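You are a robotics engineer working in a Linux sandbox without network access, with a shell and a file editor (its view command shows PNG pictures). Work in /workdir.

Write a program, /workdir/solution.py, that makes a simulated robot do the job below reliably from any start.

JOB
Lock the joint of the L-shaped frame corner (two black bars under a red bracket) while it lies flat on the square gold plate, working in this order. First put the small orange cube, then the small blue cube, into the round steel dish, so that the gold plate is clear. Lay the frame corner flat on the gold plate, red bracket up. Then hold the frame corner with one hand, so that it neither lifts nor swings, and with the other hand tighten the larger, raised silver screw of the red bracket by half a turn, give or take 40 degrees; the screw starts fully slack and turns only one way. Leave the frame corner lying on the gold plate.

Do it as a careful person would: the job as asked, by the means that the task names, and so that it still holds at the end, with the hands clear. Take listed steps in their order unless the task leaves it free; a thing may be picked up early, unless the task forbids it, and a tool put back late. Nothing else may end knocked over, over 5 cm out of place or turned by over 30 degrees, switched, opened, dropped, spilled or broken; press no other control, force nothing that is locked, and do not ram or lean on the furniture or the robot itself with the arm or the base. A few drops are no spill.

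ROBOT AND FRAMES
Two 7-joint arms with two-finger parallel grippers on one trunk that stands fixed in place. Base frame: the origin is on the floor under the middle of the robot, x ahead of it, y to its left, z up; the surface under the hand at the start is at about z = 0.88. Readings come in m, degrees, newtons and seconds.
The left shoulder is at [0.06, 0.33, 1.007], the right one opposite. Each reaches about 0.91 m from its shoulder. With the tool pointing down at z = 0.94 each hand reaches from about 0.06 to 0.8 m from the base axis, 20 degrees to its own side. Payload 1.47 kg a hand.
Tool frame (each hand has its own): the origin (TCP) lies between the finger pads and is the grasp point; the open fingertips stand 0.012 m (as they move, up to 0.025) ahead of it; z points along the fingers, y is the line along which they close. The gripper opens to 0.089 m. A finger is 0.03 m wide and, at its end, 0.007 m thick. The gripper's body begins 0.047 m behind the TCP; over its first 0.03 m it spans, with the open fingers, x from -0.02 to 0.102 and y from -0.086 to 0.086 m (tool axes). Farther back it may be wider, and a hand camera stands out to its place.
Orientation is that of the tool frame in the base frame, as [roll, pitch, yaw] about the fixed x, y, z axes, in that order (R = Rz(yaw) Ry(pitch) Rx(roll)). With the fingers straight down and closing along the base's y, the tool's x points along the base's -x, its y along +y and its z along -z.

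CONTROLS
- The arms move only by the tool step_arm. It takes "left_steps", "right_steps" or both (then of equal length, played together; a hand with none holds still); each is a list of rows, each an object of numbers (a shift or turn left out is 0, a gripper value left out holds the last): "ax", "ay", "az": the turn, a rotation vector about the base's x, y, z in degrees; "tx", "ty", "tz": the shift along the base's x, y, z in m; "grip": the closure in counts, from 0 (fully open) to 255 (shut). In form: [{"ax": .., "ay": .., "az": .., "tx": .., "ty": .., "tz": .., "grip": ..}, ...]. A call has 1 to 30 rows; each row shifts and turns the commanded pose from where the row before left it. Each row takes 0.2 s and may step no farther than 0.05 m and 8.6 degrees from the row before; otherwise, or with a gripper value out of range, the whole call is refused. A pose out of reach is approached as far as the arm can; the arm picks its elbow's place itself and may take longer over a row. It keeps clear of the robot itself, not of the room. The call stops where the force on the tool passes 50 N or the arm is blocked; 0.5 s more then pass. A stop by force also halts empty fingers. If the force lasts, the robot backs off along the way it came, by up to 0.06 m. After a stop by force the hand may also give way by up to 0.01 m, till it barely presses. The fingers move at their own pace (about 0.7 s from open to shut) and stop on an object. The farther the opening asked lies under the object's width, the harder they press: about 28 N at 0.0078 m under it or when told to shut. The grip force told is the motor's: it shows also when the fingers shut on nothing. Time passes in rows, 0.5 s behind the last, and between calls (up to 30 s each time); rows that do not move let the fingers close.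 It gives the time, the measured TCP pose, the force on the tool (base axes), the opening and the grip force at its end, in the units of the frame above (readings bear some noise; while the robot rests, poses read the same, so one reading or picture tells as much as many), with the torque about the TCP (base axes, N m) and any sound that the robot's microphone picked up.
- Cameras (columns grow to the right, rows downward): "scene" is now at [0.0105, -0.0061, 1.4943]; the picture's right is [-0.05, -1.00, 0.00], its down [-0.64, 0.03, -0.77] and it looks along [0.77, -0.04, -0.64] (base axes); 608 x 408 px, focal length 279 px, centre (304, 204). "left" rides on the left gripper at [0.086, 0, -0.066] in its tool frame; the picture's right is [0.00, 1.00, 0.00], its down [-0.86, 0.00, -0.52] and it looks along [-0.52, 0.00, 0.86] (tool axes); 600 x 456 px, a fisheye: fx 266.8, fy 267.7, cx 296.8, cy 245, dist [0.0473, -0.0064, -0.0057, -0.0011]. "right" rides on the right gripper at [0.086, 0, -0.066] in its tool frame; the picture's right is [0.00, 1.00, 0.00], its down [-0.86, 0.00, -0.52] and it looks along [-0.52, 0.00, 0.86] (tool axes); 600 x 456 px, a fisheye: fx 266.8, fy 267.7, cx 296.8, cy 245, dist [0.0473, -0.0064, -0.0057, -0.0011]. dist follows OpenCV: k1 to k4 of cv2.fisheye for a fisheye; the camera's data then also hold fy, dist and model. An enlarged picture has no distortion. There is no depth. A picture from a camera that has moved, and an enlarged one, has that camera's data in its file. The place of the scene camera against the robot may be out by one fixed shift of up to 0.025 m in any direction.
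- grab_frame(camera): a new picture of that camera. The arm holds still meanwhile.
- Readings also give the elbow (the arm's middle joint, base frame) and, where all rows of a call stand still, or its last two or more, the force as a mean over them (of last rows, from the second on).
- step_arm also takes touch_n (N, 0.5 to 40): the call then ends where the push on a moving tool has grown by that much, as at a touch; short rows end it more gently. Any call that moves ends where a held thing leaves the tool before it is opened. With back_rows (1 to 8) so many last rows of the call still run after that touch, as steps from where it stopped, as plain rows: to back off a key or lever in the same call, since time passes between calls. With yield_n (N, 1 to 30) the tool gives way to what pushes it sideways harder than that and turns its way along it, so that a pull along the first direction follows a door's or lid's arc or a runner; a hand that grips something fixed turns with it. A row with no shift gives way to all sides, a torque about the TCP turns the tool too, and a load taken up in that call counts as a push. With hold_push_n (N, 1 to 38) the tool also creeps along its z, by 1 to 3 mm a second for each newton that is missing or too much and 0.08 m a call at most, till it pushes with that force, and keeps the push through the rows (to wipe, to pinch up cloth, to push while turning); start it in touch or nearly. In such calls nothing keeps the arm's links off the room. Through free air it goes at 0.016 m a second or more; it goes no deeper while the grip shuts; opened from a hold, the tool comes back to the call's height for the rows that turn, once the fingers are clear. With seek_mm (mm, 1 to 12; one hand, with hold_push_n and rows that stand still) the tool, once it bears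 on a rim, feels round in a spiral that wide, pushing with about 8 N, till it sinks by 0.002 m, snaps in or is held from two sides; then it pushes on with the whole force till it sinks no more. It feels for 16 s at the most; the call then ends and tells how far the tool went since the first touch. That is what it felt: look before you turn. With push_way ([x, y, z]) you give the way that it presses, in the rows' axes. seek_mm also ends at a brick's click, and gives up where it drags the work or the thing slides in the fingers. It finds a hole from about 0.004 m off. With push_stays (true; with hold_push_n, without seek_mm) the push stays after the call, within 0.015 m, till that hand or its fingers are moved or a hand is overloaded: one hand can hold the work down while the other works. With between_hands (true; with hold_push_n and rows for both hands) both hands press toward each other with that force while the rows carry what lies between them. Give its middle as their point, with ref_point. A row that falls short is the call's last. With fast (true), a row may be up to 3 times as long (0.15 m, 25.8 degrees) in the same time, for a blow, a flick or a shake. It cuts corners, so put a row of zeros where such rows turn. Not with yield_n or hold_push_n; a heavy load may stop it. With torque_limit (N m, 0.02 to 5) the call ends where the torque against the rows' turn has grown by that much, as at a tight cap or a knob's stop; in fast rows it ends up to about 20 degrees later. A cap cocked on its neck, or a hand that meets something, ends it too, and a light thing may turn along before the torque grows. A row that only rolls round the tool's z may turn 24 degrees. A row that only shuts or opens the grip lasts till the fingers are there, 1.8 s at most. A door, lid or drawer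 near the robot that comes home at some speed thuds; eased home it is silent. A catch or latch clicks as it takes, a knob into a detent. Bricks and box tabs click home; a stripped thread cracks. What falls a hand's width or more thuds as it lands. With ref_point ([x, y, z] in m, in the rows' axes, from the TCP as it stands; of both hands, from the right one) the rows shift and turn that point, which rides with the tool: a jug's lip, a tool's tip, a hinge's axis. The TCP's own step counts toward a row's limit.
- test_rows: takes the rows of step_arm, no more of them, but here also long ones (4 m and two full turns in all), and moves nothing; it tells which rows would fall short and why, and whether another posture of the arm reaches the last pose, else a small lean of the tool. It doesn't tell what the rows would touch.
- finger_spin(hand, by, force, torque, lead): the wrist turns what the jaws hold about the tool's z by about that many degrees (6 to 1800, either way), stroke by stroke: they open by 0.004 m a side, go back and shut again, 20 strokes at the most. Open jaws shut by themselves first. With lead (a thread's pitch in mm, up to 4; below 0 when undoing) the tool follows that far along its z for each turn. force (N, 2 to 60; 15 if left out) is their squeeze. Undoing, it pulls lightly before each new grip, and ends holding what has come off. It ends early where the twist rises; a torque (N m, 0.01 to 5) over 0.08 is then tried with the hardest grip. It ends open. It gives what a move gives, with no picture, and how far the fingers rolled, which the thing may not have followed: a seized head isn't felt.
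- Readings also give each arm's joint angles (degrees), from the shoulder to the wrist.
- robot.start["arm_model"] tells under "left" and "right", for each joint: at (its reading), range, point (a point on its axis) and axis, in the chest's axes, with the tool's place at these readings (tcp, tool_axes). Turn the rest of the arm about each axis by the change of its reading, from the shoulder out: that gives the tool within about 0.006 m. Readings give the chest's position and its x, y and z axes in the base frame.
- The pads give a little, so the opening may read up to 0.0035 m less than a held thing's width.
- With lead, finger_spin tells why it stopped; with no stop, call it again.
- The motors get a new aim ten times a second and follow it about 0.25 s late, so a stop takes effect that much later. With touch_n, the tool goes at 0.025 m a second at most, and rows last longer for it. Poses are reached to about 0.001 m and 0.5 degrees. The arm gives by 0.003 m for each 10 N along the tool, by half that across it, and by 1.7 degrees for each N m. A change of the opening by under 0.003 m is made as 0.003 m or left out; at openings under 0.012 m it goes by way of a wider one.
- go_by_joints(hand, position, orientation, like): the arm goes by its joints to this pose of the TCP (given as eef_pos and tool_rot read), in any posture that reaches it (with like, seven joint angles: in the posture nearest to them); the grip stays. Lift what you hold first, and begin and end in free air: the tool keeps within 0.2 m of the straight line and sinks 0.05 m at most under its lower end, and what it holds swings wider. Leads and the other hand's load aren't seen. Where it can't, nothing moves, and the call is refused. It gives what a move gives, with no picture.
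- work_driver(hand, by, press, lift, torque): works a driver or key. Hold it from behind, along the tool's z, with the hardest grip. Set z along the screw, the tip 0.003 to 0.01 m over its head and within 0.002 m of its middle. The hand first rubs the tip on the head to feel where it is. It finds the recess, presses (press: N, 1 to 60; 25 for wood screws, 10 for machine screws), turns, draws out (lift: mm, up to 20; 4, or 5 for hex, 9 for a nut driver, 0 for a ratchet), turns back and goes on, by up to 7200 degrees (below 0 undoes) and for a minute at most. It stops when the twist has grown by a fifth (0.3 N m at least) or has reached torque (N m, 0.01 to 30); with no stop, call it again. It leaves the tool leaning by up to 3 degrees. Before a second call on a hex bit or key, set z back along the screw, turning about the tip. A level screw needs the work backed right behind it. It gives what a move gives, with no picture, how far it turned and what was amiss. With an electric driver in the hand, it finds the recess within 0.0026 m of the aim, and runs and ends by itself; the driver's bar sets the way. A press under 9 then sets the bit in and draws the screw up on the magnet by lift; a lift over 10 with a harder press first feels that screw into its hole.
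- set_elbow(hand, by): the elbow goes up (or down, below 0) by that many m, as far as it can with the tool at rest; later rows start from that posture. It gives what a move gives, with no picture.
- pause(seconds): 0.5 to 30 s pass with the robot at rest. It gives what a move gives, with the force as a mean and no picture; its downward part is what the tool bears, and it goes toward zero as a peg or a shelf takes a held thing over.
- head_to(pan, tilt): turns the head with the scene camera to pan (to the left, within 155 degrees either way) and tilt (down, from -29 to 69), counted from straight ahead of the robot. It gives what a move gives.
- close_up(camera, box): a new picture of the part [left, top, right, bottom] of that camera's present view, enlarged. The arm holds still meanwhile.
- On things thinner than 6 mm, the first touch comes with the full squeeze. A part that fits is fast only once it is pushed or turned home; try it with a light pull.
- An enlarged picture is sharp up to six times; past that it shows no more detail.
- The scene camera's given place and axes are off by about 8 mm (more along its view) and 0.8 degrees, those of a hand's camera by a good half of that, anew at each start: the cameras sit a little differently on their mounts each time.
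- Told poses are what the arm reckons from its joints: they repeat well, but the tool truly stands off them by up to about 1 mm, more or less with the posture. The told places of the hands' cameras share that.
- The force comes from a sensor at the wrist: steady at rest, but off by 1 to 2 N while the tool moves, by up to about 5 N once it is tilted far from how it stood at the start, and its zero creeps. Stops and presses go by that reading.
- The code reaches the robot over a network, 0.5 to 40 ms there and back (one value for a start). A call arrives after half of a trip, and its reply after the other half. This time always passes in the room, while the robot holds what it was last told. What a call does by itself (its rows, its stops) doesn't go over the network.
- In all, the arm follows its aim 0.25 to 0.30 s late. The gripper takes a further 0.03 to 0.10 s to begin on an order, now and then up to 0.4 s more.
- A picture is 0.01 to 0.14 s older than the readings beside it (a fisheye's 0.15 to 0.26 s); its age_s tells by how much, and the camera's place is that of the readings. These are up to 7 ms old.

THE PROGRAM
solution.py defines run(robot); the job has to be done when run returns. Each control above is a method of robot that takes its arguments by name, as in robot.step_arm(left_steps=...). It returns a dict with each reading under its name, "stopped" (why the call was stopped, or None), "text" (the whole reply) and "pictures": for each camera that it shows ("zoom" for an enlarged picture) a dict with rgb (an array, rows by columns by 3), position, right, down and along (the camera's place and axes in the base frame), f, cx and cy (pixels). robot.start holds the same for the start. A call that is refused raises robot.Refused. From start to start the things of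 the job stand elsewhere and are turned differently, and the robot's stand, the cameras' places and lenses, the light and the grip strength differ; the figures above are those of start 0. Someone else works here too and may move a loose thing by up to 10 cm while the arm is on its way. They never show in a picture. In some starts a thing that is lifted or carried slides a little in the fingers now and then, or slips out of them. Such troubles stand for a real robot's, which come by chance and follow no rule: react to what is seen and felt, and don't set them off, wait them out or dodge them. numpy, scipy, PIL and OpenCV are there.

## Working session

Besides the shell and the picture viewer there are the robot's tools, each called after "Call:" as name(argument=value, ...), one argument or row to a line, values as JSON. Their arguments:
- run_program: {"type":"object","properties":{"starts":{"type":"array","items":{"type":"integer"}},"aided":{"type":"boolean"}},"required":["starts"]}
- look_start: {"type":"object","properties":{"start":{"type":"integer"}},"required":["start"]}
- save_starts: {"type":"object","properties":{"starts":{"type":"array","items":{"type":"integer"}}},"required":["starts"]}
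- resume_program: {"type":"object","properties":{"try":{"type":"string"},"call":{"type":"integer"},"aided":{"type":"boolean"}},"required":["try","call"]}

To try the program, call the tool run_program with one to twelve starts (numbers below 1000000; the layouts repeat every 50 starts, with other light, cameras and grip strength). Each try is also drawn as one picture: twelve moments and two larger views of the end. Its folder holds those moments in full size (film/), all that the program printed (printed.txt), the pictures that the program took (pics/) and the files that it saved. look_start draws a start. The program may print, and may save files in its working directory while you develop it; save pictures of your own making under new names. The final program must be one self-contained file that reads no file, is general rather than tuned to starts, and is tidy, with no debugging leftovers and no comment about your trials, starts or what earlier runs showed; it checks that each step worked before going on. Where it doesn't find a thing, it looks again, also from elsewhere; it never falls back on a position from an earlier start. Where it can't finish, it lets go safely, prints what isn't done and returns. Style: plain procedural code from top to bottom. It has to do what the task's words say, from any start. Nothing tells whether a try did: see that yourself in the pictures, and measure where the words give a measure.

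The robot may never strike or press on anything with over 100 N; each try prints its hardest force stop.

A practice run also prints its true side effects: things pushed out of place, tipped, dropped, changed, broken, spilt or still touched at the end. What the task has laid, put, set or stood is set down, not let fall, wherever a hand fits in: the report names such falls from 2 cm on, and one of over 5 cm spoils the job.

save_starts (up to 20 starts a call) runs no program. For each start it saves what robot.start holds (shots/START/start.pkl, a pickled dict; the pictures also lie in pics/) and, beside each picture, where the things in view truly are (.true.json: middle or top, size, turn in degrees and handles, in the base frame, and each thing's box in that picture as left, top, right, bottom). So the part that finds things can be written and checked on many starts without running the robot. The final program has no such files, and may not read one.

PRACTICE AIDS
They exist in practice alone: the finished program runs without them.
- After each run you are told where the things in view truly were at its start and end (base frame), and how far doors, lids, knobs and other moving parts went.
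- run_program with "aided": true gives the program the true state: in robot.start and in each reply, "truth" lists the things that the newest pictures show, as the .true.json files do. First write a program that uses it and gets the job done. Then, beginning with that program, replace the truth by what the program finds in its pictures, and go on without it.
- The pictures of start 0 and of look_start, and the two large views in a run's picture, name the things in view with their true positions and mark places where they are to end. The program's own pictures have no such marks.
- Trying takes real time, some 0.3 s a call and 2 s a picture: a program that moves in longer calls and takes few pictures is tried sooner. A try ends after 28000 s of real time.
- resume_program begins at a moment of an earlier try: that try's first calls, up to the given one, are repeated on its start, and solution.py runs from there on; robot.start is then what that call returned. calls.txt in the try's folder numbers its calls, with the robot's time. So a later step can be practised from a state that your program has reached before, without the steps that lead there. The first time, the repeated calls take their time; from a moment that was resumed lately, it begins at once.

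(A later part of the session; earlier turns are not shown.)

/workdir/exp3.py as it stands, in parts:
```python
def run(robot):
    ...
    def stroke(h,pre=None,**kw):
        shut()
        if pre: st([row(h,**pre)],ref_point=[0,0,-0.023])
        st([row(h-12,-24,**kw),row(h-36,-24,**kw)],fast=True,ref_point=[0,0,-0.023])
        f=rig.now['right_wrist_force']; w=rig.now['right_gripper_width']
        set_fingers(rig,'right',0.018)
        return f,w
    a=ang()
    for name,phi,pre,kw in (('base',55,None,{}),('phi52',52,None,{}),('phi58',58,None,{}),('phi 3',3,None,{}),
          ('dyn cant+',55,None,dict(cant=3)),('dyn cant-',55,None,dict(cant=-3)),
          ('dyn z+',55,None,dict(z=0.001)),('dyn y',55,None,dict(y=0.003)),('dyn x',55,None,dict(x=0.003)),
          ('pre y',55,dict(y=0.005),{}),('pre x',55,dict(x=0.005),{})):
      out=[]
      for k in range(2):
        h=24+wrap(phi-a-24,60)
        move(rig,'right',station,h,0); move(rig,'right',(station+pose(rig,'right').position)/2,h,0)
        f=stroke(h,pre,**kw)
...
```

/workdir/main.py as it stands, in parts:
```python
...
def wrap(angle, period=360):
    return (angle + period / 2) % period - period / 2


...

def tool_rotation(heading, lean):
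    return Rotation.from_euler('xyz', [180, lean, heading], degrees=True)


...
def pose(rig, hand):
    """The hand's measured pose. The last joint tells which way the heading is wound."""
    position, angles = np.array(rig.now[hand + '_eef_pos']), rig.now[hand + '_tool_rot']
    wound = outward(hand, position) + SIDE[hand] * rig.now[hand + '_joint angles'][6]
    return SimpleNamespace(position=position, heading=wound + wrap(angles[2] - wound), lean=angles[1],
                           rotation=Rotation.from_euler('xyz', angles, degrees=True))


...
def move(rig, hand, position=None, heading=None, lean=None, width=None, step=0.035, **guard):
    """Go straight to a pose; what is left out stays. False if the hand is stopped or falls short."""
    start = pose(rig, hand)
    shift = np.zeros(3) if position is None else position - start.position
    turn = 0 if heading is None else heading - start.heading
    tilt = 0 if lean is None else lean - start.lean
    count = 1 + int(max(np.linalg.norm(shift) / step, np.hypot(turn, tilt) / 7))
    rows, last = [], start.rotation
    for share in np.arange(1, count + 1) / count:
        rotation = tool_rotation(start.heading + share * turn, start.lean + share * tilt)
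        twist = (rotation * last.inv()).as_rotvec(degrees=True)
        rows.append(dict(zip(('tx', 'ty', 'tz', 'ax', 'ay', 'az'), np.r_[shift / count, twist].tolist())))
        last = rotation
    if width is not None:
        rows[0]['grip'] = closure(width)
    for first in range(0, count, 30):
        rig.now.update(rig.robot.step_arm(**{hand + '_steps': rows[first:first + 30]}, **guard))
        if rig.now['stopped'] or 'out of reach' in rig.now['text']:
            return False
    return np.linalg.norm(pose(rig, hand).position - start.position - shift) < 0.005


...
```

```bash
cd /workdir && python3 - <<'EOF'
s=open('main.py').read()
old=s[s.index("    start = pose(rig, hand)\n    shift = np.zeros(3)"):s.index("    if width is not None:\n        rows[0]['grip']")]
new='''    start = pose(rig, hand)
    shift = np.zeros(3) if position is None else position - start.position
    goal = np.array([start.heading if heading is None else heading, start.lean if lean is None else lean, 0])
    turn = goal - (start.heading, start.lean, start.cant)
    count = 1 + int(max(np.linalg.norm(shift) / step, np.linalg.norm(turn) / 7))
    rotations = [tool_rotation(*(goal - share * turn)) for share in np.linspace(1, 0, count + 1)]
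    twists = [(new * old.inv()).as_rotvec(degrees=True) for old, new in zip(rotations, rotations[1:])]
    rows = [dict(zip(('tx', 'ty', 'tz', 'ax', 'ay', 'az'), np.r_[shift / count, twist].tolist())) for twist in twists]
'''
s=s.replace(old,new)
s=s.replace('''def tool_rotation(heading, lean):
    return Rotation.from_euler('xyz', [180, lean, heading], degrees=True)''','''def tool_rotation(heading, lean, cant=0):
    return Rotation.from_euler('xyz', [180 + cant, lean, heading], degrees=True)''')
s=s.replace('''    return SimpleNamespace(position=position, heading=wound + wrap(angles[2] - wound), lean=angles[1],
                           rotation=Rotation.from_euler('xyz', angles, degrees=True))''','''    return SimpleNamespace(position=position, heading=wound + wrap(angles[2] - wound), lean=angles[1],
                           cant=wrap(angles[0] - 180))''')
open('main.py','w').write(s)
e=open('exp3.py').read()
e=e.replace("(('base',55,None,{}),('phi52',52,None,{}),('phi58',58,None,{}),('phi 3',3,None,{}),","(")
open('exp3.py','w').write(e)
EOF
grep -n "\.rotation" main.py; cat main.py exp3.py > solution.py
```

```text
(no output)
```

Call:
resume_program(
  try="030_start13",
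  call=142,
  aided=true,
)

```text
start 13: the program ran to its end; ended at 331 s after 90 calls; force stops 0; side effects: frame corner is still touched; picture: runs/032_start13/film.png
truly, at the start (base frame, m): orange test cube middle [0.52, -0.03, 0.891], turned -90.0 degrees; steel parts dish middle [0.659, -0.069, 0.901], turned 102.0 degrees; blue test cube middle [0.48, 0.03, 0.891], turned -90.0 degrees; frame corner middle [0.373, -0.086, 0.889], turned -83.0 degrees; gold build plate top [0.5, 0.0, 0.881], turned -90.0 degrees; frame corner screw middle [0.339, -0.068, 0.902], turned to 0.0 degrees (shut 0.0, open 1440.0); gold build plate middle [0.5, 0.0, 0.881], turned -90.0 degrees; spares case latch middle [0.656, -0.33, 0.965], slid to 0.0 (shut 0.0, open 0.026)
truly, at the end (base frame, m): orange test cube middle [0.683, -0.059, 0.904], turned -67.0 degrees; steel parts dish middle [0.659, -0.069, 0.901], turned 102.0 degrees; blue test cube middle [0.637, -0.08, 0.904], turned -66.0 degrees; frame corner middle [0.503, -0.001, 0.891], turned -179.0 degrees; gold build plate top [0.5, 0.0, 0.881], turned -90.0 degrees; frame corner screw middle [0.525, 0.031, 0.903], turned to 6.1 degrees (shut 0.0, open 1440.0); gold build plate middle [0.5, 0.0, 0.881], turned -90.0 degrees; filament dryer cord middle [0.909, 0.091, 0.891]; spares case latch middle [0.656, -0.33, 0.965], slid to 0.0 (shut 0.0, open 0.026); glass wash jar middle [0.64, 0.42, 0.925], turned -90.0 degrees; filament dryer dial middle [0.854, 0.28, 0.923], turned to 0.0 degrees (shut 0.0, open 180.0); spares case middle [0.714, -0.371, 0.924], turned -125.0 degrees
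truly, parts that move: frame corner screw turns from 0 (shut) to 1440 (open) degrees: 0 at the start, 0 to 6.1 on the way, 6.1 at the end; spares case latch slides from 0 (shut) to 26 (open) mm: 0 at the start, 0 to 0 on the way, 0 at the end; filament dryer dial turns from 0 (shut) to 180 (open) degrees: 0 at the start, 0 to 0 on the way, 0 at the end; spares case lid turns from 0 (shut) to 96 (open) degrees: -0 at the start, -0 to -0 on the way, -0 at the end
dyn cant+ ['0.7 ([1.5, -1.9, 0.5], 0.0089)', '1.0 ([0.7, 0.6, 2.6], 0.0089)'] [0.4454, 0.0298, 0.9118]
dyn cant- ['0.6 ([-1.1, 0.6, 0.9], 0.0089)', '0.5 ([-0.9, 0.3, 0.6], 0.0089)'] [0.4459, 0.0297, 0.9122]
dyn z+ ['0.6 ([-0.9, -0.4, -1.0], 0.0084)', '0.4 ([-1.2, 0.1, -2.1], 0.0084)'] [0.4457, 0.0299, 0.9119]
dyn y ['0.5 ([1.7, -3.5, 0.5], 0.0084)', '0.5 ([1.4, -2.9, 0.5], 0.0084)'] [0.4457, 0.0297, 0.9119]
dyn x ['0.0 ([-3.7, -1.1, 1.6], 0.0084)', '0.1 ([-4.1, -1.6, 1.2], 0.0084)'] [0.4457, 0.0297, 0.9118]
pre y ['0.6 ([2.3, -2.0, 0.6], 0.0084)', '0.5 ([1.0, -2.4, 0.9], 0.0084)'] [0.4458, 0.0296, 0.9122]
pre x ['0.1 ([-1.8, -1.8, 1.3], 0.0084)', '0.0 ([-0.7, -2.8, 2.3], 0.0084)'] [0.4459, 0.0296, 0.9119]
```

```bash
cd /workdir && ls && wc main.py harness.py && cat main.py
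```

```text
cam.py
chk.py
devlib.py
exp.py
exp2.py
exp3.py
harness.py
lay.py
main.py
mont.py
pics
refit.py
runs
shots
solution.py
st.py
start0
summ.py
ts.py
tv.py
  770  4037 33450 main.py
   95   523  4387 harness.py
  865  4560 37837 total
"""Clear the gold plate, lay the frame corner on it and tighten the raised screw by half a turn.

Lengths are in m and angles in degrees, all in the base frame.
A thing's place is [x, y, yaw]. The frame corner's origin is its outer corner; its x runs along
the long bar and its y along the short one.
A hand's pose is a position, a heading (where its camera side points) and a lean (how far its
body tips toward the camera side).
"""
from types import SimpleNamespace

import cv2
import numpy as np
from scipy.ndimage import map_coordinates
from scipy.optimize import least_squares, minimize
from scipy.spatial.transform import Rotation

# The bench and the things
TABLE = 0.88
WORK_MIDDLE, WORK_REACH = np.array([0.51, -0.07]), np.array([0.33, 0.41])
PLATE_SIDE, PLATE_THICK = 0.121, 0.001
CUBE_SIDE = 0.02
DISH_RADIUS, DISH_FLOOR, DISH_RIM = 0.074, 0.0135, 0.042
BAR_SIDE, BRACKET_TOP = 0.015, 0.019
FRAME_MIDDLE, FRAME_SWEEP = (0.06, 0.039), 0.115
CARRY_SPOT, HOLD_SPOT, SCREW_SPOT = (0.073, 0.0075), (0.104, 0.0075), (0.038, 0.0075)
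SCREW_RADIUS, SCREW_TOP, HEX_RADIUS = 0.00425, TABLE + PLATE_THICK + 0.025, 0.0023
HALF_TURN = 180

SQUARE = np.array([(-0.5, -0.5), (0.5, -0.5), (0.5, 0.5), (-0.5, 0.5)])
CIRCLE = np.array([(np.cos(a), np.sin(a)) for a in np.radians(range(0, 360, 10))])
HEXAGON = CIRCLE[::6]
BRACKET = np.array([(0, 0), (0.05, 0), (0.05, 0.015), (0.015, 0.05), (0, 0.05)])
BARS = [SQUARE * (0.07, 0.015) + (0.085, 0.0075), SQUARE * (0.015, 0.028) + (0.0075, 0.064)]

ORANGE, BLUE, DISH, PLATE, FRAME = 'orange cube', 'blue cube', 'steel dish', 'gold plate', 'frame corner'
# For each thing: the outline of its coloured top face, that face's height, how far the colour
# runs down the sides, the yaws to try, and the outlines of its black parts.
SHAPES = {
    ORANGE: (SQUARE * CUBE_SIDE, CUBE_SIDE, CUBE_SIDE, range(0, 90, 30), []),
    BLUE: (SQUARE * CUBE_SIDE, CUBE_SIDE, CUBE_SIDE, range(0, 90, 30), []),
    DISH: (CIRCLE * DISH_RADIUS, DISH_RIM, 0, [0], []),
    PLATE: (SQUARE * PLATE_SIDE, PLATE_THICK, 0, range(0, 90, 6), []),
    FRAME: (BRACKET, BRACKET_TOP, 0.004, range(0, 360, 6), BARS),
}

# The robot
HOLDER, TURNER = 'left', 'right'
SIDE = {'left': 1, 'right': -1}
OTHER = {'left': 'right', 'right': 'left'}
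FULL_OPEN, FINGER_REACH, FINGER_WIDTH = 0.0888, 0.0255, 0.03
WRIST_LENGTH, SHORTEST_ARM, LONGEST_ARM = 0.247, 0.25, 0.705
MOUNT_SPREAD = np.array([0.004, 0.004, 0.004, 0.008, 0.008, 0.008])

# The way of working
TRAVEL_Z, CUBE_CARRY, FRAME_CARRY = TABLE + 0.12, TABLE + DISH_RIM + 0.007, TABLE + 0.018
TIP_CLEARANCE, TOUCH_FORCE = 0.0025, 3
FAR_VIEW, NEAR_VIEW = (0.03, 0, 0.14), (0.005, 0, 0.095)  # where a thing is put in the tool's frame
HOLD_HEADING, HOLD_LEAN = -180, 35
SCREW_OPENING, GRIP_SKEW, ROLL_STEP, MOST_STROKES = 0.018, 4.5, 23.5, 30
ASIDE = np.array([0.04, -0.15])  # the turning hand comes and goes this way, clear of the holding one
TRIES = 6


class Stuck(Exception):
    """The job cannot go on."""


# ---------------------------------------------------------------- geometry

def wrap(angle, period=360):
    return (angle + period / 2) % period - period / 2


def unit(angle):
    return np.array([np.cos(np.radians(angle)), np.sin(np.radians(angle))])


def bearing(way):
    return np.degrees(np.arctan2(way[1], way[0]))


def distance(a, b):
    return np.hypot(a[0] - b[0], a[1] - b[1])


def placed(points, place):
    """Where points of a thing's own frame lie when the thing is at this place."""
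    return np.asarray(points) @ np.array([unit(place[2]), unit(place[2] + 90)]) + place[:2]


def at_height(points, z):
    points = np.asarray(points)[..., :2]
    return np.concatenate([points, np.full(points.shape[:-1] + (1,), z)], axis=-1)


def middle(name, place):
    return placed(FRAME_MIDDLE, place) if name == FRAME else place[:2]


def shoulder(hand):
    return np.array([0.06, 0.33 * SIDE[hand], 1.007])


def outward(hand, point):
    """The heading that points from the hand's shoulder to a point."""
    return bearing(point[:2] - shoulder(hand)[:2])


def nearer_hand(point):
    return 'left' if point[1] > -0.02 else 'right'


def tool_rotation(heading, lean, cant=0):
    return Rotation.from_euler('xyz', [180 + cant, lean, heading], degrees=True)


def pinch_position(point, floor, heading, lean):
    """The TCP's position with the fingertips at this point, their lower edge just over the floor."""
    height = floor + TIP_CLEARANCE + FINGER_WIDTH / 2 * abs(np.sin(np.radians(lean)))
    return at_height(point, height) - tool_rotation(heading, lean).apply([0, 0, FINGER_REACH])


def strain(hand, point, heading, lean):
    """How far the arm is from being able to come down on a point from travel height; 0 if it can."""
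    wrist = at_height(point, TRAVEL_Z) - tool_rotation(heading, lean).apply([0, 0, WRIST_LENGTH + FINGER_REACH])
    span = wrist + (0, 0, FINGER_REACH) - shoulder(hand)
    return max(0, np.linalg.norm(span) - LONGEST_ARM, SHORTEST_ARM - np.linalg.norm(span - (0, 0, 0.09)))


def easy_lean(hand, point, heading, leans):
    return min(leans, key=lambda lean: strain(hand, point, heading, lean))


def in_dish(rig, point):
    return DISH in rig.at and distance(point, rig.at[DISH]) < DISH_RADIUS - 0.008


def floor_under(rig, name):
    """The height of what the thing stood on when it was last seen."""
    if name in (DISH, PLATE) or name not in rig.at:
        return TABLE
    point = middle(name, rig.at[name])
    if name != FRAME and in_dish(rig, point):
        return TABLE + DISH_FLOOR
    if PLATE in rig.at and distance(point, rig.at[PLATE]) < PLATE_SIDE:
        return TABLE + PLATE_THICK
    return TABLE


# ---------------------------------------------------------------- pictures

def mounted(picture, mount):
    """The camera's position and axes, with the told ones corrected by a small shift and turn."""
    axes = np.array([picture['right'], picture['down'], picture['along']])
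    return picture['position'] + mount[:3] @ axes, Rotation.from_rotvec(mount[3:]).as_matrix() @ axes


def take_picture(rig, camera, box=None):
    rig.now.update(rig.robot.pause(seconds=0.5))
    if box is None:
        picture = dict(rig.robot.grab_frame(camera=camera)['pictures'][camera])
    else:
        picture = dict(rig.robot.close_up(camera=camera, box=box)['pictures']['zoom'])
    picture['eye'], picture['axes'] = mounted(picture, rig.mount.get(camera, np.zeros(6)))
    return picture


def project(picture, points):
    """Columns and rows of points. Those behind the camera or the gripper's body fall outside."""
    x, y, z = np.moveaxis((points - picture['eye']) @ picture['axes'].T, -1, 0)
    hidden = z < 0.01
    if picture.get('model') == 'fisheye':
        radius = np.hypot(x, y) + 1e-9
        angle = np.arctan2(radius, z)
        scale = angle * np.polyval([*picture['dist'][::-1], 1], angle ** 2) / radius
        hidden |= (angle > 1.05) | (y > 0.6 * z)
    else:
        scale = 1 / np.maximum(z, 0.01)
    columns = picture['cx'] + picture['f'] * scale * x
    rows = picture['cy'] + picture.get('fy', picture['f']) * scale * y
    return np.where(hidden, -9.0, columns), rows


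def sample(picture, layer, points):
    """The values of a one-channel image at points of the room; 0 where they are out of view."""
    columns, rows = project(picture, points)
    return map_coordinates(layer, [rows, columns], order=1)


def grid(centre, reach, step, z):
    """Points on a level plane round a centre; x runs down the rows and y along the columns."""
    xs, ys = (c + np.arange(-r, r, step) for c, r in zip(centre[:2], np.broadcast_to(reach, 2)))
    return at_height(np.stack(np.meshgrid(xs, ys, indexing='ij'), axis=-1), z)


def ramp(value, low, high):
    return np.clip((value - low) / (high - low), 0, 1)


def colour_layers(picture, name, near):
    """How much each pixel has the thing's colour, and how black it is, judged against the wood."""
    logs = np.log(cv2.GaussianBlur(picture['rgb'].astype(np.float32), (0, 0), 0.7) + 10)
    points = grid(near, 0.2, 0.005, TABLE)
    wood = np.stack([sample(picture, logs[..., k], points).ravel() for k in range(3)], axis=-1)
    wood = wood[wood[:, 1] > np.percentile(wood[:, 1], 95) - 0.6]
    logs = logs - np.median(wood, axis=0)
    red, yellow = logs[..., 0] - logs[..., 1], logs[..., 1] - logs[..., 2]
    black = ramp(logs.max(axis=-1), -0.8, -1.3)
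    if name == ORANGE:
        colour = np.minimum(ramp(red, 0.15, 0.4), ramp(yellow, -0.1, 0.15))
    elif name == BLUE:
        colour = np.minimum(ramp(red, -0.15, -0.35), ramp(yellow, -0.25, -0.5))
    elif name == FRAME:
        colour = np.minimum(ramp(red, 0.2, 0.9), ramp(yellow, 0.3, 0.1))
    elif name == PLATE:
        colour = np.minimum(ramp(yellow, 0.04, 0.24), ramp(red, 0.4, 0.25))
    else:
        colour = np.minimum(ramp(red + yellow, -0.03, -0.2), 1 - black)
    return colour, black


def stencil(polygons, yaw, step, border):
    """A kernel that gives the mean over the polygons less the mean over a border round them."""
    half = int((max(np.hypot(*polygon.T).max() for polygon in polygons) + border) / step) + 1
    inside = np.zeros((2 * half + 1, 2 * half + 1), np.uint8)
    for polygon in polygons:
        corners = placed(polygon, [0, 0, yaw])[:, ::-1] / step + half
        cv2.fillConvexPoly(inside, np.round(corners).astype(np.int32), 1)
    around = cv2.dilate(inside, np.ones((3, 3), np.uint8), iterations=int(border / step)) - inside
    return (inside / inside.sum() - around / around.sum()).astype(np.float32)


def edge_steps(picture, layer, polygon, z, gap):
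    """At even steps along an anticlockwise outline: the layer just inside it less that just outside."""
    sides = np.roll(polygon, -1, axis=0) - polygon
    lengths = np.hypot(*sides.T) + 1e-9
    ends = np.cumsum(lengths)
    along = (np.arange(180) + 0.5) / 180 * ends[-1]
    side = np.searchsorted(ends, along)
    way = sides[side] / lengths[side, None]
    points = polygon[side] + way * (along - ends[side] + lengths[side])[:, None]
    across = gap * way[:, ::-1] * (1, -1)
    inside, outside = sample(picture, layer, at_height([points - across, points + across], z))
    return inside - outside


def silhouette(picture, name, place, top):
    """The outline of a thing's coloured faces as the camera sees it, drawn at the top face's height."""
    outline, _, depth, _, _ = SHAPES[name]
    upper, eye = placed(outline, place), picture['eye']
    lower = eye[:2] + (upper - eye[:2]) * (eye[2] - top) / (eye[2] - top + depth)
    corners = np.vstack([upper, lower])
    return corners[cv2.convexHull(corners.astype(np.float32), returnPoints=False).ravel()]


def climb(score, start, steps):
    """The nearest maximum of a score, and its value there."""
    simplex = np.vstack([np.zeros(len(steps)), np.eye(len(steps))])
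    result = minimize(lambda v: -score(start + v * steps), simplex[0], method='Nelder-Mead',
                      options={'initial_simplex': simplex, 'xatol': 0.02, 'fatol': 1e-3})
    return start + result.x * steps, -result.fun


def find(picture, name, near, reach, floor):
    """The thing's place within reach of a point, by its colour and outline; None if it is not seen."""
    outline, height, depth, yaws, bars = SHAPES[name]
    top, step = floor + height, 0.002
    colour, black = colour_layers(picture, name, near)
    points = grid(near, reach, step, top)
    colour_map, black_map = sample(picture, colour, points), sample(picture, black, points)
    guesses = []
    for yaw in yaws:
        match = cv2.filter2D(colour_map, -1, stencil([outline], yaw, step, 0.016))
        if bars:
            match = 0.7 * match + 0.3 * cv2.filter2D(black_map, -1, stencil(bars, yaw, step, 0.008))
        peak = np.unravel_index(np.argmax(match), match.shape)
        guesses.append((match[peak], np.array([*points[peak][:2], yaw])))
    guesses.sort(key=lambda guess: -guess[0])
    channels = np.moveaxis(picture['rgb'], -1, 0).astype(np.float32)

    def contrast(place):
        return edge_steps(picture, colour, silhouette(picture, name, place, top), top, 0.004).mean()

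    def sharpness(place):
        outlines = placed(outline, place), silhouette(picture, name, place, top)
        steps = [[edge_steps(picture, channel, o, top, 0.0008) for o in outlines] for channel in channels]
        return np.sqrt(np.linalg.norm(steps, axis=0)).mean()

    fits = [climb(contrast, place, np.array([0.004, 0.004, 8])) for _, place in guesses[:3]]
    place, quality = max(fits, key=lambda fit: fit[1])
    if depth:
        place = climb(sharpness, place, np.array([0.001, 0.001, 3]))[0]
    find.last = guesses[0][0], quality, place
    return place if guesses[0][0] > 0.3 and quality > 0.3 else None


def find_screw(picture, near, reach):
    """The middle of the screw's silver head and the yaw of its dark hexagon; None if it is not seen."""
    step, head, recess = 0.0002, CIRCLE * SCREW_RADIUS, HEXAGON * HEX_RADIUS
    silver = np.log(cv2.GaussianBlur(picture['rgb'].min(axis=-1).astype(np.float32), (0, 0), 1.5) + 10)
    points = grid(near, reach + 0.006, step, SCREW_TOP)
    silver_map = sample(picture, silver, points)
    match = np.minimum(cv2.filter2D(silver_map, -1, stencil([head], 0, step, 0.001)),
                       -cv2.filter2D(silver_map, -1, stencil([recess], 0, step, 0.0012)))
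    match[np.linalg.norm(points[..., :2] - near[:2], axis=-1) > reach] = -np.inf
    centre = points[np.unravel_index(np.argmax(match), match.shape)][:2]

    def fit(place):
        outer = edge_steps(picture, silver, placed(head, place), SCREW_TOP, step)
        inner = edge_steps(picture, silver, placed(recess, place), SCREW_TOP, 0.6 * step)
        return np.tanh(outer / 0.4).mean() + np.tanh(-inner / 0.4).mean()

    fits = [climb(fit, np.array([*centre, yaw]), np.array([2 * step, 2 * step, 8])) for yaw in (0, 20, 40)]
    place, quality = max(fits, key=lambda fit: fit[1])
    find_screw.last = match.max(), quality, quality - fit(place + (0, 0, 30)), place
    return place if quality > 0.8 else None


# ---------------------------------------------------------------- moving

def pose(rig, hand):
    """The hand's measured pose. The last joint tells which way the heading is wound."""
    position, angles = np.array(rig.now[hand + '_eef_pos']), rig.now[hand + '_tool_rot']
    wound = outward(hand, position) + SIDE[hand] * rig.now[hand + '_joint angles'][6]
    return SimpleNamespace(position=position, heading=wound + wrap(angles[2] - wound), lean=angles[1],
                           cant=wrap(angles[0] - 180))


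def closure(width):
    return int(np.clip(255 * (1 - width / FULL_OPEN), 0, 255))


def move(rig, hand, position=None, heading=None, lean=None, width=None, step=0.035, **guard):
    """Go straight to a pose; what is left out stays. False if the hand is stopped or falls short."""
< truncated lines 359-450 >
...ing at this point of the tool's frame."""
    travel(rig, hand, top_point(rig, name) - tool_rotation(heading, lean).apply(view), heading, lean)
    return take_picture(rig, hand)


def locate(rig, hand, name):
    """Find a thing from right above it. Where it is not seen, look from other sides, then survey anew."""
    for side in (0, 50, 100, None, 0, 50, 100):
        if side is None:
            del rig.at[name]
            survey(rig)
            continue
        park(rig, OTHER[hand])
        for _ in range(3):
            expected = top_point(rig, name)
            # The plate glares unless it is seen from the robot's side.
            heading = (-180 * SIDE[hand] if name == PLATE else outward(hand, expected)) + side * SIDE[hand]
            lean = easy_lean(hand, expected, heading, (0, -20, 15))
            if not see(rig, look(rig, hand, name, heading, lean, FAR_VIEW), name):
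                break
            if distance(expected, top_point(rig, name)) < 0.05:
                return
    raise Stuck('cannot find the ' + name)


def agreeing_mount(mount, sightings):
    """The camera mount that brings sightings of one point together, that point, and the worst miss."""
    def hits(trial):
        points = []
        for picture, point in sightings:
            eye, axes = mounted(picture, trial)
            ray = picture['axes'] @ (point - picture['eye']) @ axes
            points.append(eye[:2] + ray[:2] * (point[2] - eye[2]) / ray[2])
        return np.array(points)

    def misses(trial):
        points = hits(trial)
        return (points - points.mean(axis=0)).ravel()

    fitted = least_squares(lambda m: np.r_[misses(m) / 0.0005, (m - mount) / MOUNT_SPREAD], mount, x_scale=0.001).x
    return fitted, hits(fitted).mean(axis=0), np.abs(misses(fitted)).max()


def gauge_camera(rig, hand):
    """Find how the hand's camera really sits, from views of the orange cube from several sides."""
    views = [(0, (0.03, 0, 0.2)), (-90, NEAR_VIEW), (90, NEAR_VIEW), (90, (0.09, 0, 0.1))]
    for _ in range(3):
        locate(rig, hand, ORANGE)
        sightings = []
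        for side, view in views:
            heading = outward(hand, rig.at[ORANGE]) + side * SIDE[hand]
            picture = look(rig, hand, ORANGE, heading, 0, view)
            if see(rig, picture, ORANGE):
                sightings.append((picture, top_point(rig, ORANGE)))
        if len(sightings) == len(views):
            mount, _, miss = agreeing_mount(np.zeros(6), sightings)
            if miss < 0.002:
                rig.mount[hand] = mount
                return
    raise Stuck(f'the views from the {hand} hand do not agree')


def find_things(rig):
    rig.robot.head_to(pan=0, tilt=50)
    survey(rig)
    for hand in SIDE:
        gauge_camera(rig, hand)


# ---------------------------------------------------------------- handling

def grip_size(name):
    return BAR_SIDE if name == FRAME else CUBE_SIDE


def take_hold(rig, hand, name, spot, heading, lean):
    """Look closely, go down and shut the fingers on a spot of the thing. True if they hold it."""
    expected = placed(spot, rig.at[name])
    if not see(rig, look(rig, hand, name, heading, min(lean, 0), NEAR_VIEW), name):
        return False
    point = placed(spot, rig.at[name])
    if distance(point, expected) > 0.01:
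        return False
    heading += wrap(rig.at[name][2] - heading, 90)
    position = pinch_position(point, floor_under(rig, name), heading, lean)
    above = at_height(position, TRAVEL_Z)
    if move(rig, hand, above, heading, lean, grip_size(name) + 0.025) and feel_down(rig, hand, position):
        set_fingers(rig, hand, 0)
        if holds(rig, hand, grip_size(name)):
            return True
    let_go(rig, hand)
    return False


def carry(rig, hand, name, point, floor, heading):
    """Bring the held spot over a point, the thing's underside at this height. True if it is still held there."""
    old = pose(rig, hand)
    arrived = move(rig, hand, pinch_position(point, floor, heading, old.lean), heading, step=0.02)
    new = pose(rig, hand)
    shifted = [*new.position[:2], new.heading - old.heading]
    rig.at[name] = np.array([*placed(rig.at[name][:2] - old.position[:2], shifted), rig.at[name][2] + shifted[2]])
    return arrived and holds(rig, hand, grip_size(name))


def lower(rig, hand):
    """Lower what the hand holds until it stands on something; gives the height of that."""
    start = pose(rig, hand)
    on_table = pinch_position(start.position, TABLE, start.heading, start.lean)[2]
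    if gripping(rig, hand) and rig.now[hand + '_gripper_width'] > 0.004:
        feel_down(rig, hand, at_height(start.position, on_table - 0.008), 0.002)
    return TABLE + pose(rig, hand).position[2] - on_table


# ---------------------------------------------------------------- the cubes

def cube_heading(rig, hand, name):
    """A heading square to the cube that keeps both fingers clear of its neighbours."""
    place, ahead = rig.at[name], outward(hand, rig.at[name])
    corners = np.vstack([placed(polygon, rig.at[other]) for other in SHAPES if other not in (name, PLATE)
                         for polygon in (SHAPES[other][0], *SHAPES[other][4])])

    def room(heading):
        fingers = placed([(0, 0.028), (0, -0.028)], [*place[:2], heading])
        return min(0.035, np.linalg.norm(corners[:, None] - fingers, axis=-1).min())

    nearest = wrap(place[2] - ahead, 90)
    return max((ahead + nearest, ahead + nearest - np.copysign(90, nearest)), key=room)


def set_in_dish(rig, hand, name):
    """Take the held cube over the dish, look, and stand it on a free spot. False if that fails."""
    other, lean = BLUE if name == ORANGE else ORANGE, pose(rig, hand).lean
    for _ in range(3):
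        expected, heading = rig.at[DISH][:2], outward(hand, rig.at[DISH])
        if not carry(rig, hand, name, expected - 0.04 * unit(heading), CUBE_CARRY, heading):
            return False
        picture = take_picture(rig, hand)
        if not see(rig, picture, DISH):
            return False
        if distance(rig.at[DISH], expected) > 0.02:
            continue
        see(rig, picture, other)
        spots = [rig.at[DISH][:2] + 0.025 * unit(heading + side) for side in (0, 180, 90, -90)]
        spot = max(spots, key=lambda s: min(0.045, distance(s, rig.at[other])) - strain(hand, s, heading, lean))
        if not carry(rig, hand, name, spot, CUBE_CARRY, heading):
            return False
        if lower(rig, hand) < TABLE + DISH_FLOOR + 0.012:
            return True
        move(rig, hand, pinch_position(spot, CUBE_CARRY, heading, lean))
    return False


def put_in_dish(rig, name):
    for attempt in range(TRIES + 1):
        hand = nearer_hand(rig.at[DISH])
        locate(rig, hand, DISH)
        locate(rig, hand, name)
        if in_dish(rig, rig.at[name]):
            return
        ahead, heading = outward(hand, rig.at[DISH]), cube_heading(rig, hand, name)
        lean = easy_lean(hand, rig.at[DISH][:2] + 0.03 * unit(ahead), ahead, (-20, -30, -40))
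        if attempt == TRIES or not take_hold(rig, hand, name, (0, 0), heading, lean):
            continue
        source, heading = rig.at[name][:2], pose(rig, hand).heading
        if not (carry(rig, hand, name, source, CUBE_CARRY, heading) and set_in_dish(rig, hand, name)):
            if holds(rig, hand, CUBE_SIDE):
                carry(rig, hand, name, source, CUBE_CARRY, heading)
            lower(rig, hand)
        let_go(rig, hand)
    raise Stuck(f'the {name} is not in the dish')


# ---------------------------------------------------------------- the frame corner

def goal_place(rig):
    """The frame corner's place in the middle of the plate, with its long bar toward the robot."""
    yaw = 180 + np.clip(wrap(rig.at[PLATE][2], 90), -10, 10)
    return np.array([*(rig.at[PLATE][:2] - placed(FRAME_MIDDLE, [0, 0, yaw])), yaw])


def on_plate(rig, slack):
    return distance(middle(FRAME, rig.at[FRAME]), rig.at[PLATE]) < slack


def carry_to_plate(rig, hand):
    """Carry the held frame corner low over the bench and round the dish, and turn it where it has room."""
    goal, heading = goal_place(rig), pose(rig, hand).heading
    source, target = placed(CARRY_SPOT, rig.at[FRAME]), placed(CARRY_SPOT, goal)
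    ahead = outward(hand, target)
    last_heading = ahead + wrap(heading + goal[2] - rig.at[FRAME][2] - ahead)
    way = [(source, heading)]
    for share in (1 / 3, 2 / 3, 1):
        from_dish = source + share * (target - source) - rig.at[DISH][:2]
        from_dish *= max(1, (DISH_RADIUS + FRAME_SWEEP) / np.hypot(*from_dish))
        way.append((rig.at[DISH][:2] + from_dish, heading))
    way += [(way[-1][0], last_heading), (target, last_heading)]
    for point, heading in way:
        if not carry(rig, hand, FRAME, point, FRAME_CARRY, heading):
            return


def lay_frame(rig, slack=0.008):
    for attempt in range(TRIES + 1):
        locate(rig, HOLDER, PLATE)
        hand = nearer_hand(middle(FRAME, rig.at[FRAME]))
        locate(rig, hand, FRAME)
        place = rig.at[FRAME]
        if on_plate(rig, slack) and abs(wrap(place[2] - goal_place(rig)[2])) < 8:
            return
        point = placed(CARRY_SPOT, place)
        ahead = outward(hand, point)
        heading = ahead + wrap(place[2] + 180 - ahead)
        if abs(heading - ahead) > 125:
            heading = ahead + wrap(place[2] - ahead)
        lean = easy_lean(hand, point, heading, (-15, 0, -30))
        if attempt < TRIES and take_hold(rig, hand, FRAME, CARRY_SPOT, heading, lean):
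            carry_to_plate(rig, hand)
            lower(rig, hand)
            let_go(rig, hand)
    raise Stuck('the frame corner does not lie in the middle of the plate')


# ---------------------------------------------------------------- the screw

def look_at_screw(rig, near, reach):
    """An enlarged picture of what lies between the turning hand's fingertips, and the screw's place in it."""
    lens = rig.robot.start['pictures'][TURNER]
    column, row = int(lens['cx']), int(lens['cy'] + 0.21 * lens['f'])
    picture = take_picture(rig, TURNER, [column - 50, row - 50, column + 50, row + 50])
    return picture, find_screw(picture, near, reach)


def read_screw(rig):
    """Add to the count what the hexagon has turned since it was last seen. Gives its yaw, or None."""
    screw = look_at_screw(rig, pose(rig, TURNER).position, 0.004)[1]
    if screw is None:
        return None
    hexagon = screw[2] - rig.at[FRAME][2]
    if rig.hexagon is not None:
        rig.turned += rig.swept / 2 + wrap(rig.hexagon - hexagon - rig.swept / 2, 60)
    rig.hexagon, rig.swept = hexagon, 0
    return screw[2]


def reach_screw(rig):
    """Put the open fingertips on both sides of the screw's head, just over the bracket. Gives that position, or None."""
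    expected, hover = placed(SCREW_SPOT, rig.at[FRAME]), SCREW_TOP + FINGER_REACH + 0.008
    if not (travel(rig, TURNER, at_height(expected + ASIDE, TRAVEL_Z), 0, 0)
            and move(rig, TURNER, at_height(expected, TRAVEL_Z), width=0.03)
            and feel_down(rig, TURNER, at_height(expected, hover))):
        return None
    sightings = []
    for heading in (-40, 40, 0):
        move(rig, TURNER, heading=heading)
        picture, screw = look_at_screw(rig, expected, 0.008)
        if screw is None:
            return None
        sightings.append((picture, at_height(screw, SCREW_TOP)))
    mount, centre, miss = agreeing_mount(rig.mount[TURNER], sightings)
    if miss > 0.001:
        return None
    rig.mount[TURNER] = mount
    on_bracket = TABLE + PLATE_THICK + BRACKET_TOP + FINGER_REACH
    move(rig, TURNER, at_height(centre, hover), width=SCREW_OPENING)
    feel_down(rig, TURNER, at_height(centre, on_bracket - 0.007), 0.001)
    touched = pose(rig, TURNER).position[2]
    station = at_height(centre, touched + 0.0009)
    return station if abs(touched - on_bracket) < 0.003 and move(rig, TURNER, station) else None


def tight(rig, play):
    return rig.turned > HALF_TURN - play


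def turn_screw(rig, station):
    """Turn clockwise in strokes shorter than the hexagon's 60 degrees, reading off how far each has got.

    The smooth head follows best in a brisk stroke that begins with the jaws nearly parallel to the
    hexagon's sides.
    """
    for _ in range(MOST_STROKES):
        yaw = read_screw(rig)
        if yaw is None or tight(rig, 10):
            return
        heading = ROLL_STEP + wrap(yaw - GRIP_SKEW - ROLL_STEP, 60)
        if not move(rig, TURNER, (pose(rig, TURNER).position + station) / 2, heading, 0):
            return
        set_fingers(rig, TURNER, 0)
        if not (holds(rig, TURNER, 2 * SCREW_RADIUS, 0.0015) and holds(rig, HOLDER, BAR_SIDE)):
            return
        rows = [{'az': -ROLL_STEP}] * (1 if tight(rig, 30) else 2)
        rig.now.update(rig.robot.step_arm(**{TURNER + '_steps': rows}))
        rig.swept = ROLL_STEP * len(rows)
        set_fingers(rig, TURNER, SCREW_OPENING)


def tighten_screw(rig):
    for _ in range(TRIES):
        park(rig, TURNER)
        heading = HOLD_HEADING + wrap(rig.at[FRAME][2] - HOLD_HEADING)
        if take_hold(rig, HOLDER, FRAME, HOLD_SPOT, heading, HOLD_LEAN):
            move(rig, HOLDER, pose(rig, HOLDER).position - (0, 0, 0.001))
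            station = reach_screw(rig)
            if station is not None:
                turn_screw(rig, station)
            let_go(rig, TURNER)
            move(rig, TURNER, at_height(rig.at[FRAME][:2] + ASIDE, TRAVEL_Z), 0)
            park(rig, TURNER)
            let_go(rig, HOLDER)
        if tight(rig, 20):
            return
        lay_frame(rig)
    raise Stuck(f'the screw has turned by {rig.turned:.0f} degrees only')


# ---------------------------------------------------------------- the job

def check_result(rig):
    """Look at everything once more, and put right what has left its place."""
    lay_frame(rig, slack=0.02)
    put_in_dish(rig, ORANGE)
    put_in_dish(rig, BLUE)


def run(robot):
    rig = SimpleNamespace(robot=robot, now=dict(robot.start), at={}, mount={}, hexagon=None, swept=0, turned=0)
    steps = [
        ('find the things', lambda: find_things(rig)),
        ('put the orange cube into the dish', lambda: put_in_dish(rig, ORANGE)),
        ('put the blue cube into the dish', lambda: put_in_dish(rig, BLUE)),
        ('lay the frame corner on the plate', lambda: lay_frame(rig)),
        ('tighten the screw', lambda: tighten_screw(rig)),
        ('check the result', lambda: check_result(rig)),
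    ]
    try:
        while steps:
            steps[0][1]()
            steps.pop(0)
        print(f'Done: the screw is tightened by {rig.turned:.0f} degrees.')
    except (Stuck, robot.Refused) as trouble:
        print(f'Stopped: {trouble}. Not done:', '; '.join(what for what, _ in steps))
    for hand in (TURNER, HOLDER):
        lower(rig, hand)
        let_go(rig, hand)
        park(rig, hand)
```

```bash
cd /workdir && cat harness.py && cat exp3.py && cat st.py
```

```text
# ======== development harness (not part of the final program)
import pickle as _pk
np.set_printoptions(precision=4, suppress=True, linewidth=200)
_N = {ORANGE: 'orange test cube', BLUE: 'blue test cube', DISH: 'steel parts dish', PLATE: 'gold build plate', FRAME: 'frame corner'}
_S = SimpleNamespace(call=0, truth={}, pic=None, rec=[], seen={})


class _Proxy:
    def __init__(self, robot):
        self._r = robot
        self.start = robot.start
        self.Refused = robot.Refused

    def __getattr__(self, name):
        def call(**kw):
            _S.call += 1
            r = getattr(self._r, name)(**kw)
            if r.get('pictures'):
                _S.pic = '%03d_%s' % (_S.call, list(r['pictures'])[0])
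                _S.truth = {t['name']: t for t in r.get('truth', []) if 'centre' in t}
            if r.get('stopped') and 'as much as was asked' not in r['stopped']:
                print(_S.call, '!! STOP', r['stopped'][:160])
            for line in r['text'].split('\n'):
                if 'out of reach' in line or 'sound' in line or 'heard' in line:
                    print(_S.call, '!!', line[:200])
            return r
        return call


def _wrap(name, after):
    inner = globals()[name]
    def outer(*a, **k):
        out = inner(*a, **k)
        after(out, *a, **k)
        return out
    globals()[name] = outer
    return outer


_find, _find_screw = find, find_screw


def _after_find(out, picture, name, near, reach, floor):
    m, c, pl = find.last
    t = _S.truth.get(_N[name]); e = ''
    if t:
        e = 'err %s yaw %.1f' % (np.round((middle(name, pl) - t['centre'][:2]) * 1000, 1), 0 if name == DISH else wrap(pl[2] - t['yaw'], 360 if name == FRAME else 90))
        if t.get('tilt'): e += ' TILT %s' % t['tilt']
    print(' ', _S.pic, name, 'OK ' if out is not None else 'NONE', 'm %.2f c %.2f' % (m, c), np.round(middle(name, pl), 4), '%.1f' % pl[2], e)
    _S.rec.append(dict(pic=_S.pic, name=name, near=np.array(near), reach=reach, floor=floor, eye=picture['eye'], axes=picture['axes'], truth=t, out=out))


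def _after_screw(out, picture, near, reach):
    m, q, d, pl = find_screw.last
    t = _S.truth.get('frame corner screw'); e = ''
    if t: e = 'err %s true %.1f' % (np.round((pl[:2] - t['centre'][:2]) * 1000, 1), t['now'])
    print(' ', _S.pic, 'screw', 'OK ' if out is not None else 'NONE', 'm %.2f q %.2f d %.2f' % (m, q, d), np.round(pl, 4), e, 'turned %.1f' % _S.rig.turned)
    _S.rec.append(dict(pic=_S.pic, name='screw', near=np.array(near), reach=reach, eye=picture['eye'], axes=picture['axes'], truth=t, out=out))


def _brief(tag):
    def after(out, rig, hand, *a, **k):
        n = rig.now
        print(_S.call, tag, hand, [x for x in a if isinstance(x, str)], '->', out, n[hand + '_eef_pos'], 'h %.0f l %.0f' % (pose(rig, hand).heading, pose(rig, hand).lean), 'w', n[hand + '_gripper_width'], n[hand + '_grasp_force'], 'F', n[hand + '_wrist_force'], 'T', n[hand + '_torque'], 'elb %.2f' % n[hand + '_elbow'][2])
    return after


def _after_aim(out, rig, hand): _S.rig = rig
def _after_carry(out, rig, hand, *a):
    if not out: _brief('!! carry')(out, rig, hand, *a)
def _after_fingers(out, rig, hand, width):
    if width in (0, SCREW_OPENING) and hand == TURNER and gripping(rig, HOLDER):
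        n = rig.now
        print(_S.call, 'fingers', n[hand + '_eef_pos'], n[hand + '_gripper_width'], n[hand + '_grasp_force'], 'F', n[hand + '_wrist_force'], 'holder', n['left_gripper_width'], n['left_wrist_force'], n['left_torque'])


_wrap('find', _after_find); _wrap('find_screw', _after_screw); _wrap('pose', _after_aim)
_wrap('agreeing_mount', lambda out, *a: print('  mount', np.round(out[0] * 1000, 1), out[1], 'miss %.2f' % (out[2] * 1000)))
_wrap('reach_screw', lambda out, rig: print(_S.call, 'station', out, rig.now['right_eef_pos']))
_wrap('take_hold', _brief('take_hold')); _wrap('lower', _brief('lower')); _wrap('carry', _after_carry); _wrap('set_fingers', _after_fingers)
_run = run


def run(robot):
    import contextlib, io
    log = io.StringIO()
    try:
        with contextlib.redirect_stdout(log):
            _run(_Proxy(robot))
    finally:
        open('log.txt', 'w').write(log.getvalue())
        print('\n'.join(l[:130] for l in log.getvalue().split('\n') if l.startswith(('Done', 'Stopped')) or ('!!' in l and 'carry' not in l)))
        _pk.dump(_S.rec, open('rec.pkl', 'wb'))

def run(robot):
    rig = SimpleNamespace(robot=robot, now=dict(robot.start), at={}, mount={}, turned=0)
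    rig.now.update(robot.pause(seconds=0.5))
    def ang():
        r=robot.grab_frame(camera='right')
        return [t['now'] for t in r['truth'] if t['name']=='frame corner screw'][0]
    def st(rows,**kw): rig.now.update(robot.step_arm(right_steps=rows, **kw))
    def shut(): set_fingers(rig,'right',0)
    station=np.array([0.5251,0.0297,0.9262])
    def row(h,az=0,cant=0,lean=0,x=0,y=0,z=0):
        w=cant*unit(h)+lean*unit(h+90); s=x*unit(h)+y*unit(h+90)
        return dict(az=az,ax=w[0],ay=w[1],tx=s[0],ty=s[1],tz=z)
    def stroke(h,pre=None,**kw):
        shut()
        if pre: st([row(h,**pre)],ref_point=[0,0,-0.023])
        st([row(h-12,-24,**kw),row(h-36,-24,**kw)],fast=True,ref_point=[0,0,-0.023])
        f=rig.now['right_wrist_force']; w=rig.now['right_gripper_width']
        set_fingers(rig,'right',0.018)
        return f,w
    a=ang()
    for name,phi,pre,kw in (
          ('dyn cant+',55,None,dict(cant=3)),('dyn cant-',55,None,dict(cant=-3)),
          ('dyn z+',55,None,dict(z=0.001)),('dyn y',55,None,dict(y=0.003)),('dyn x',55,None,dict(x=0.003)),
          ('pre y',55,dict(y=0.005),{}),('pre x',55,dict(x=0.005),{})):
      out=[]
      for k in range(2):
        h=24+wrap(phi-a-24,60)
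        move(rig,'right',station,h,0); move(rig,'right',(station+pose(rig,'right').position)/2,h,0)
        f=stroke(h,pre,**kw)
        b=ang(); out.append('%.1f %s'%(b-a,f)); a=b
      print(name,out,rig.now['left_eef_pos'])
import sys,re,glob,os
for d in sys.argv[1:]:
    L=open(d+'/log.txt').read().split('\n')
    tr=[float(re.search(r'true (-?[\d.]+)',l).group(1)) for l in L if 'zoom screw' in l and 'true' in l]
    st=[l for l in L if ' station ' in l]
    g=[l for l in L if ' fingers ' in l and re.search(r'\] 0\.00\d',l)]
    F=[float(re.search(r'\] 0\.00\d+ ([\d.]+)',l).group(1)) for l in g]
    z=[float(re.search(r'\[[^\]]*, ([\d.]+)\]',l).group(1)) for l in g]
    z0=float(re.findall(r'[\d.]+',st[0].split('station')[1])[2]) if st and 'None' not in st[0] else 0
    steps=[round(b-a) for a,b in zip(tr[3:],tr[4:])]
    print(os.path.basename(d),'N %.0f'%(sum(F)/max(1,len(F))),'steps',steps,'end',tr[-1] if tr else None,'dz',[round((v-z0)*1e4) for v in z],'stations',len(st),'NONE',sum('NONE' in l for l in L))
```

```bash
cd /workdir && sed -n 352,455p main.py
```

```text
def rise(rig, hand):
    position = pose(rig, hand).position
    if position[2] < TRAVEL_Z - 0.005:
        move(rig, hand, at_height(position, TRAVEL_Z), step=0.02)


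def travel(rig, hand, position, heading, lean):
    """Go to a pose with open fingers, staying above everything on the bench."""
    rise(rig, hand)
    return move(rig, hand, at_height(position, max(position[2], TRAVEL_Z)), heading, lean, FULL_OPEN)


def park(rig, hand):
    position = np.array([0.28, 0.4 * SIDE[hand], 1.15])
    if distance(pose(rig, hand).position, position) > 0.01:
        travel(rig, hand, position, 0, 0)


def feel_down(rig, hand, position, step=0.003):
    """Go down slowly. False if something is touched on the way."""
    return move(rig, hand, position, step=step, touch_n=TOUCH_FORCE)


def set_fingers(rig, hand, width):
    rig.now.update(rig.robot.step_arm(**{hand + '_steps': [{'grip': closure(width)}]}))


def gripping(rig, hand):
    return rig.now[hand + '_grasp_force'] > 8


def holds(rig, hand, size, play=0.0035):
    return gripping(rig, hand) and abs(rig.now[hand + '_gripper_width'] - size) < play


def let_go(rig, hand):
    if gripping(rig, hand):
        set_fingers(rig, hand, rig.now[hand + '_gripper_width'] + 0.014)
    rise(rig, hand)


# ---------------------------------------------------------------- looking

def survey(rig):
    """Find the things not yet known: with the head's camera, then with each hand's from high up."""
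    for camera in ('scene', 'left', 'right'):
        for hand in SIDE:
            park(rig, hand)
        if camera in SIDE:
            travel(rig, camera, np.array([0.42, 0.08 * SIDE[camera], 1.2]), -160 * SIDE[camera], 0)
        picture = take_picture(rig, camera)
        for name in SHAPES:
            place = None if name in rig.at else find(picture, name, WORK_MIDDLE, WORK_REACH, TABLE)
            if place is not None:
                rig.at[name] = place
        if len(rig.at) == len(SHAPES):
            return
    raise Stuck('cannot see the ' + ' or the '.join(name for name in SHAPES if name not in rig.at))


def see(rig, picture, name):
    """Update a thing's place from a picture. False if it is not seen near where it was."""
    place = find(picture, name, middle(name, rig.at[name]), 0.14, floor_under(rig, name))
    if place is not None:
        rig.at[name] = place
    return place is not None


def top_point(rig, name):
    outline, height = SHAPES[name][:2]
    return at_height(placed(outline.mean(axis=0), rig.at[name]), floor_under(rig, name) + height)


def look(rig, hand, name, heading, lean, view):
    """A picture from the hand's camera, taken with the thing at this point of the tool's frame."""
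    travel(rig, hand, top_point(rig, name) - tool_rotation(heading, lean).apply(view), heading, lean)
    return take_picture(rig, hand)


def locate(rig, hand, name):
    """Find a thing from right above it. Where it is not seen, look from other sides, then survey anew."""
    for side in (0, 50, 100, None, 0, 50, 100):
        if side is None:
            del rig.at[name]
            survey(rig)
            continue
        park(rig, OTHER[hand])
        for _ in range(3):
            expected = top_point(rig, name)
            # The plate glares unless it is seen from the robot's side.
            heading = (-180 * SIDE[hand] if name == PLATE else outward(hand, expected)) + side * SIDE[hand]
            lean = easy_lean(hand, expected, heading, (0, -20, 15))
            if not see(rig, look(rig, hand, name, heading, lean, FAR_VIEW), name):
                break
            if distance(expected, top_point(rig, name)) < 0.05:
                return
    raise Stuck('cannot find the ' + name)


def agreeing_mount(mount, sightings):
    """The camera mount that brings sightings of one point together, that point, and the worst miss."""
    def hits(trial):
        points = []
        for picture, point in sightings:
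```

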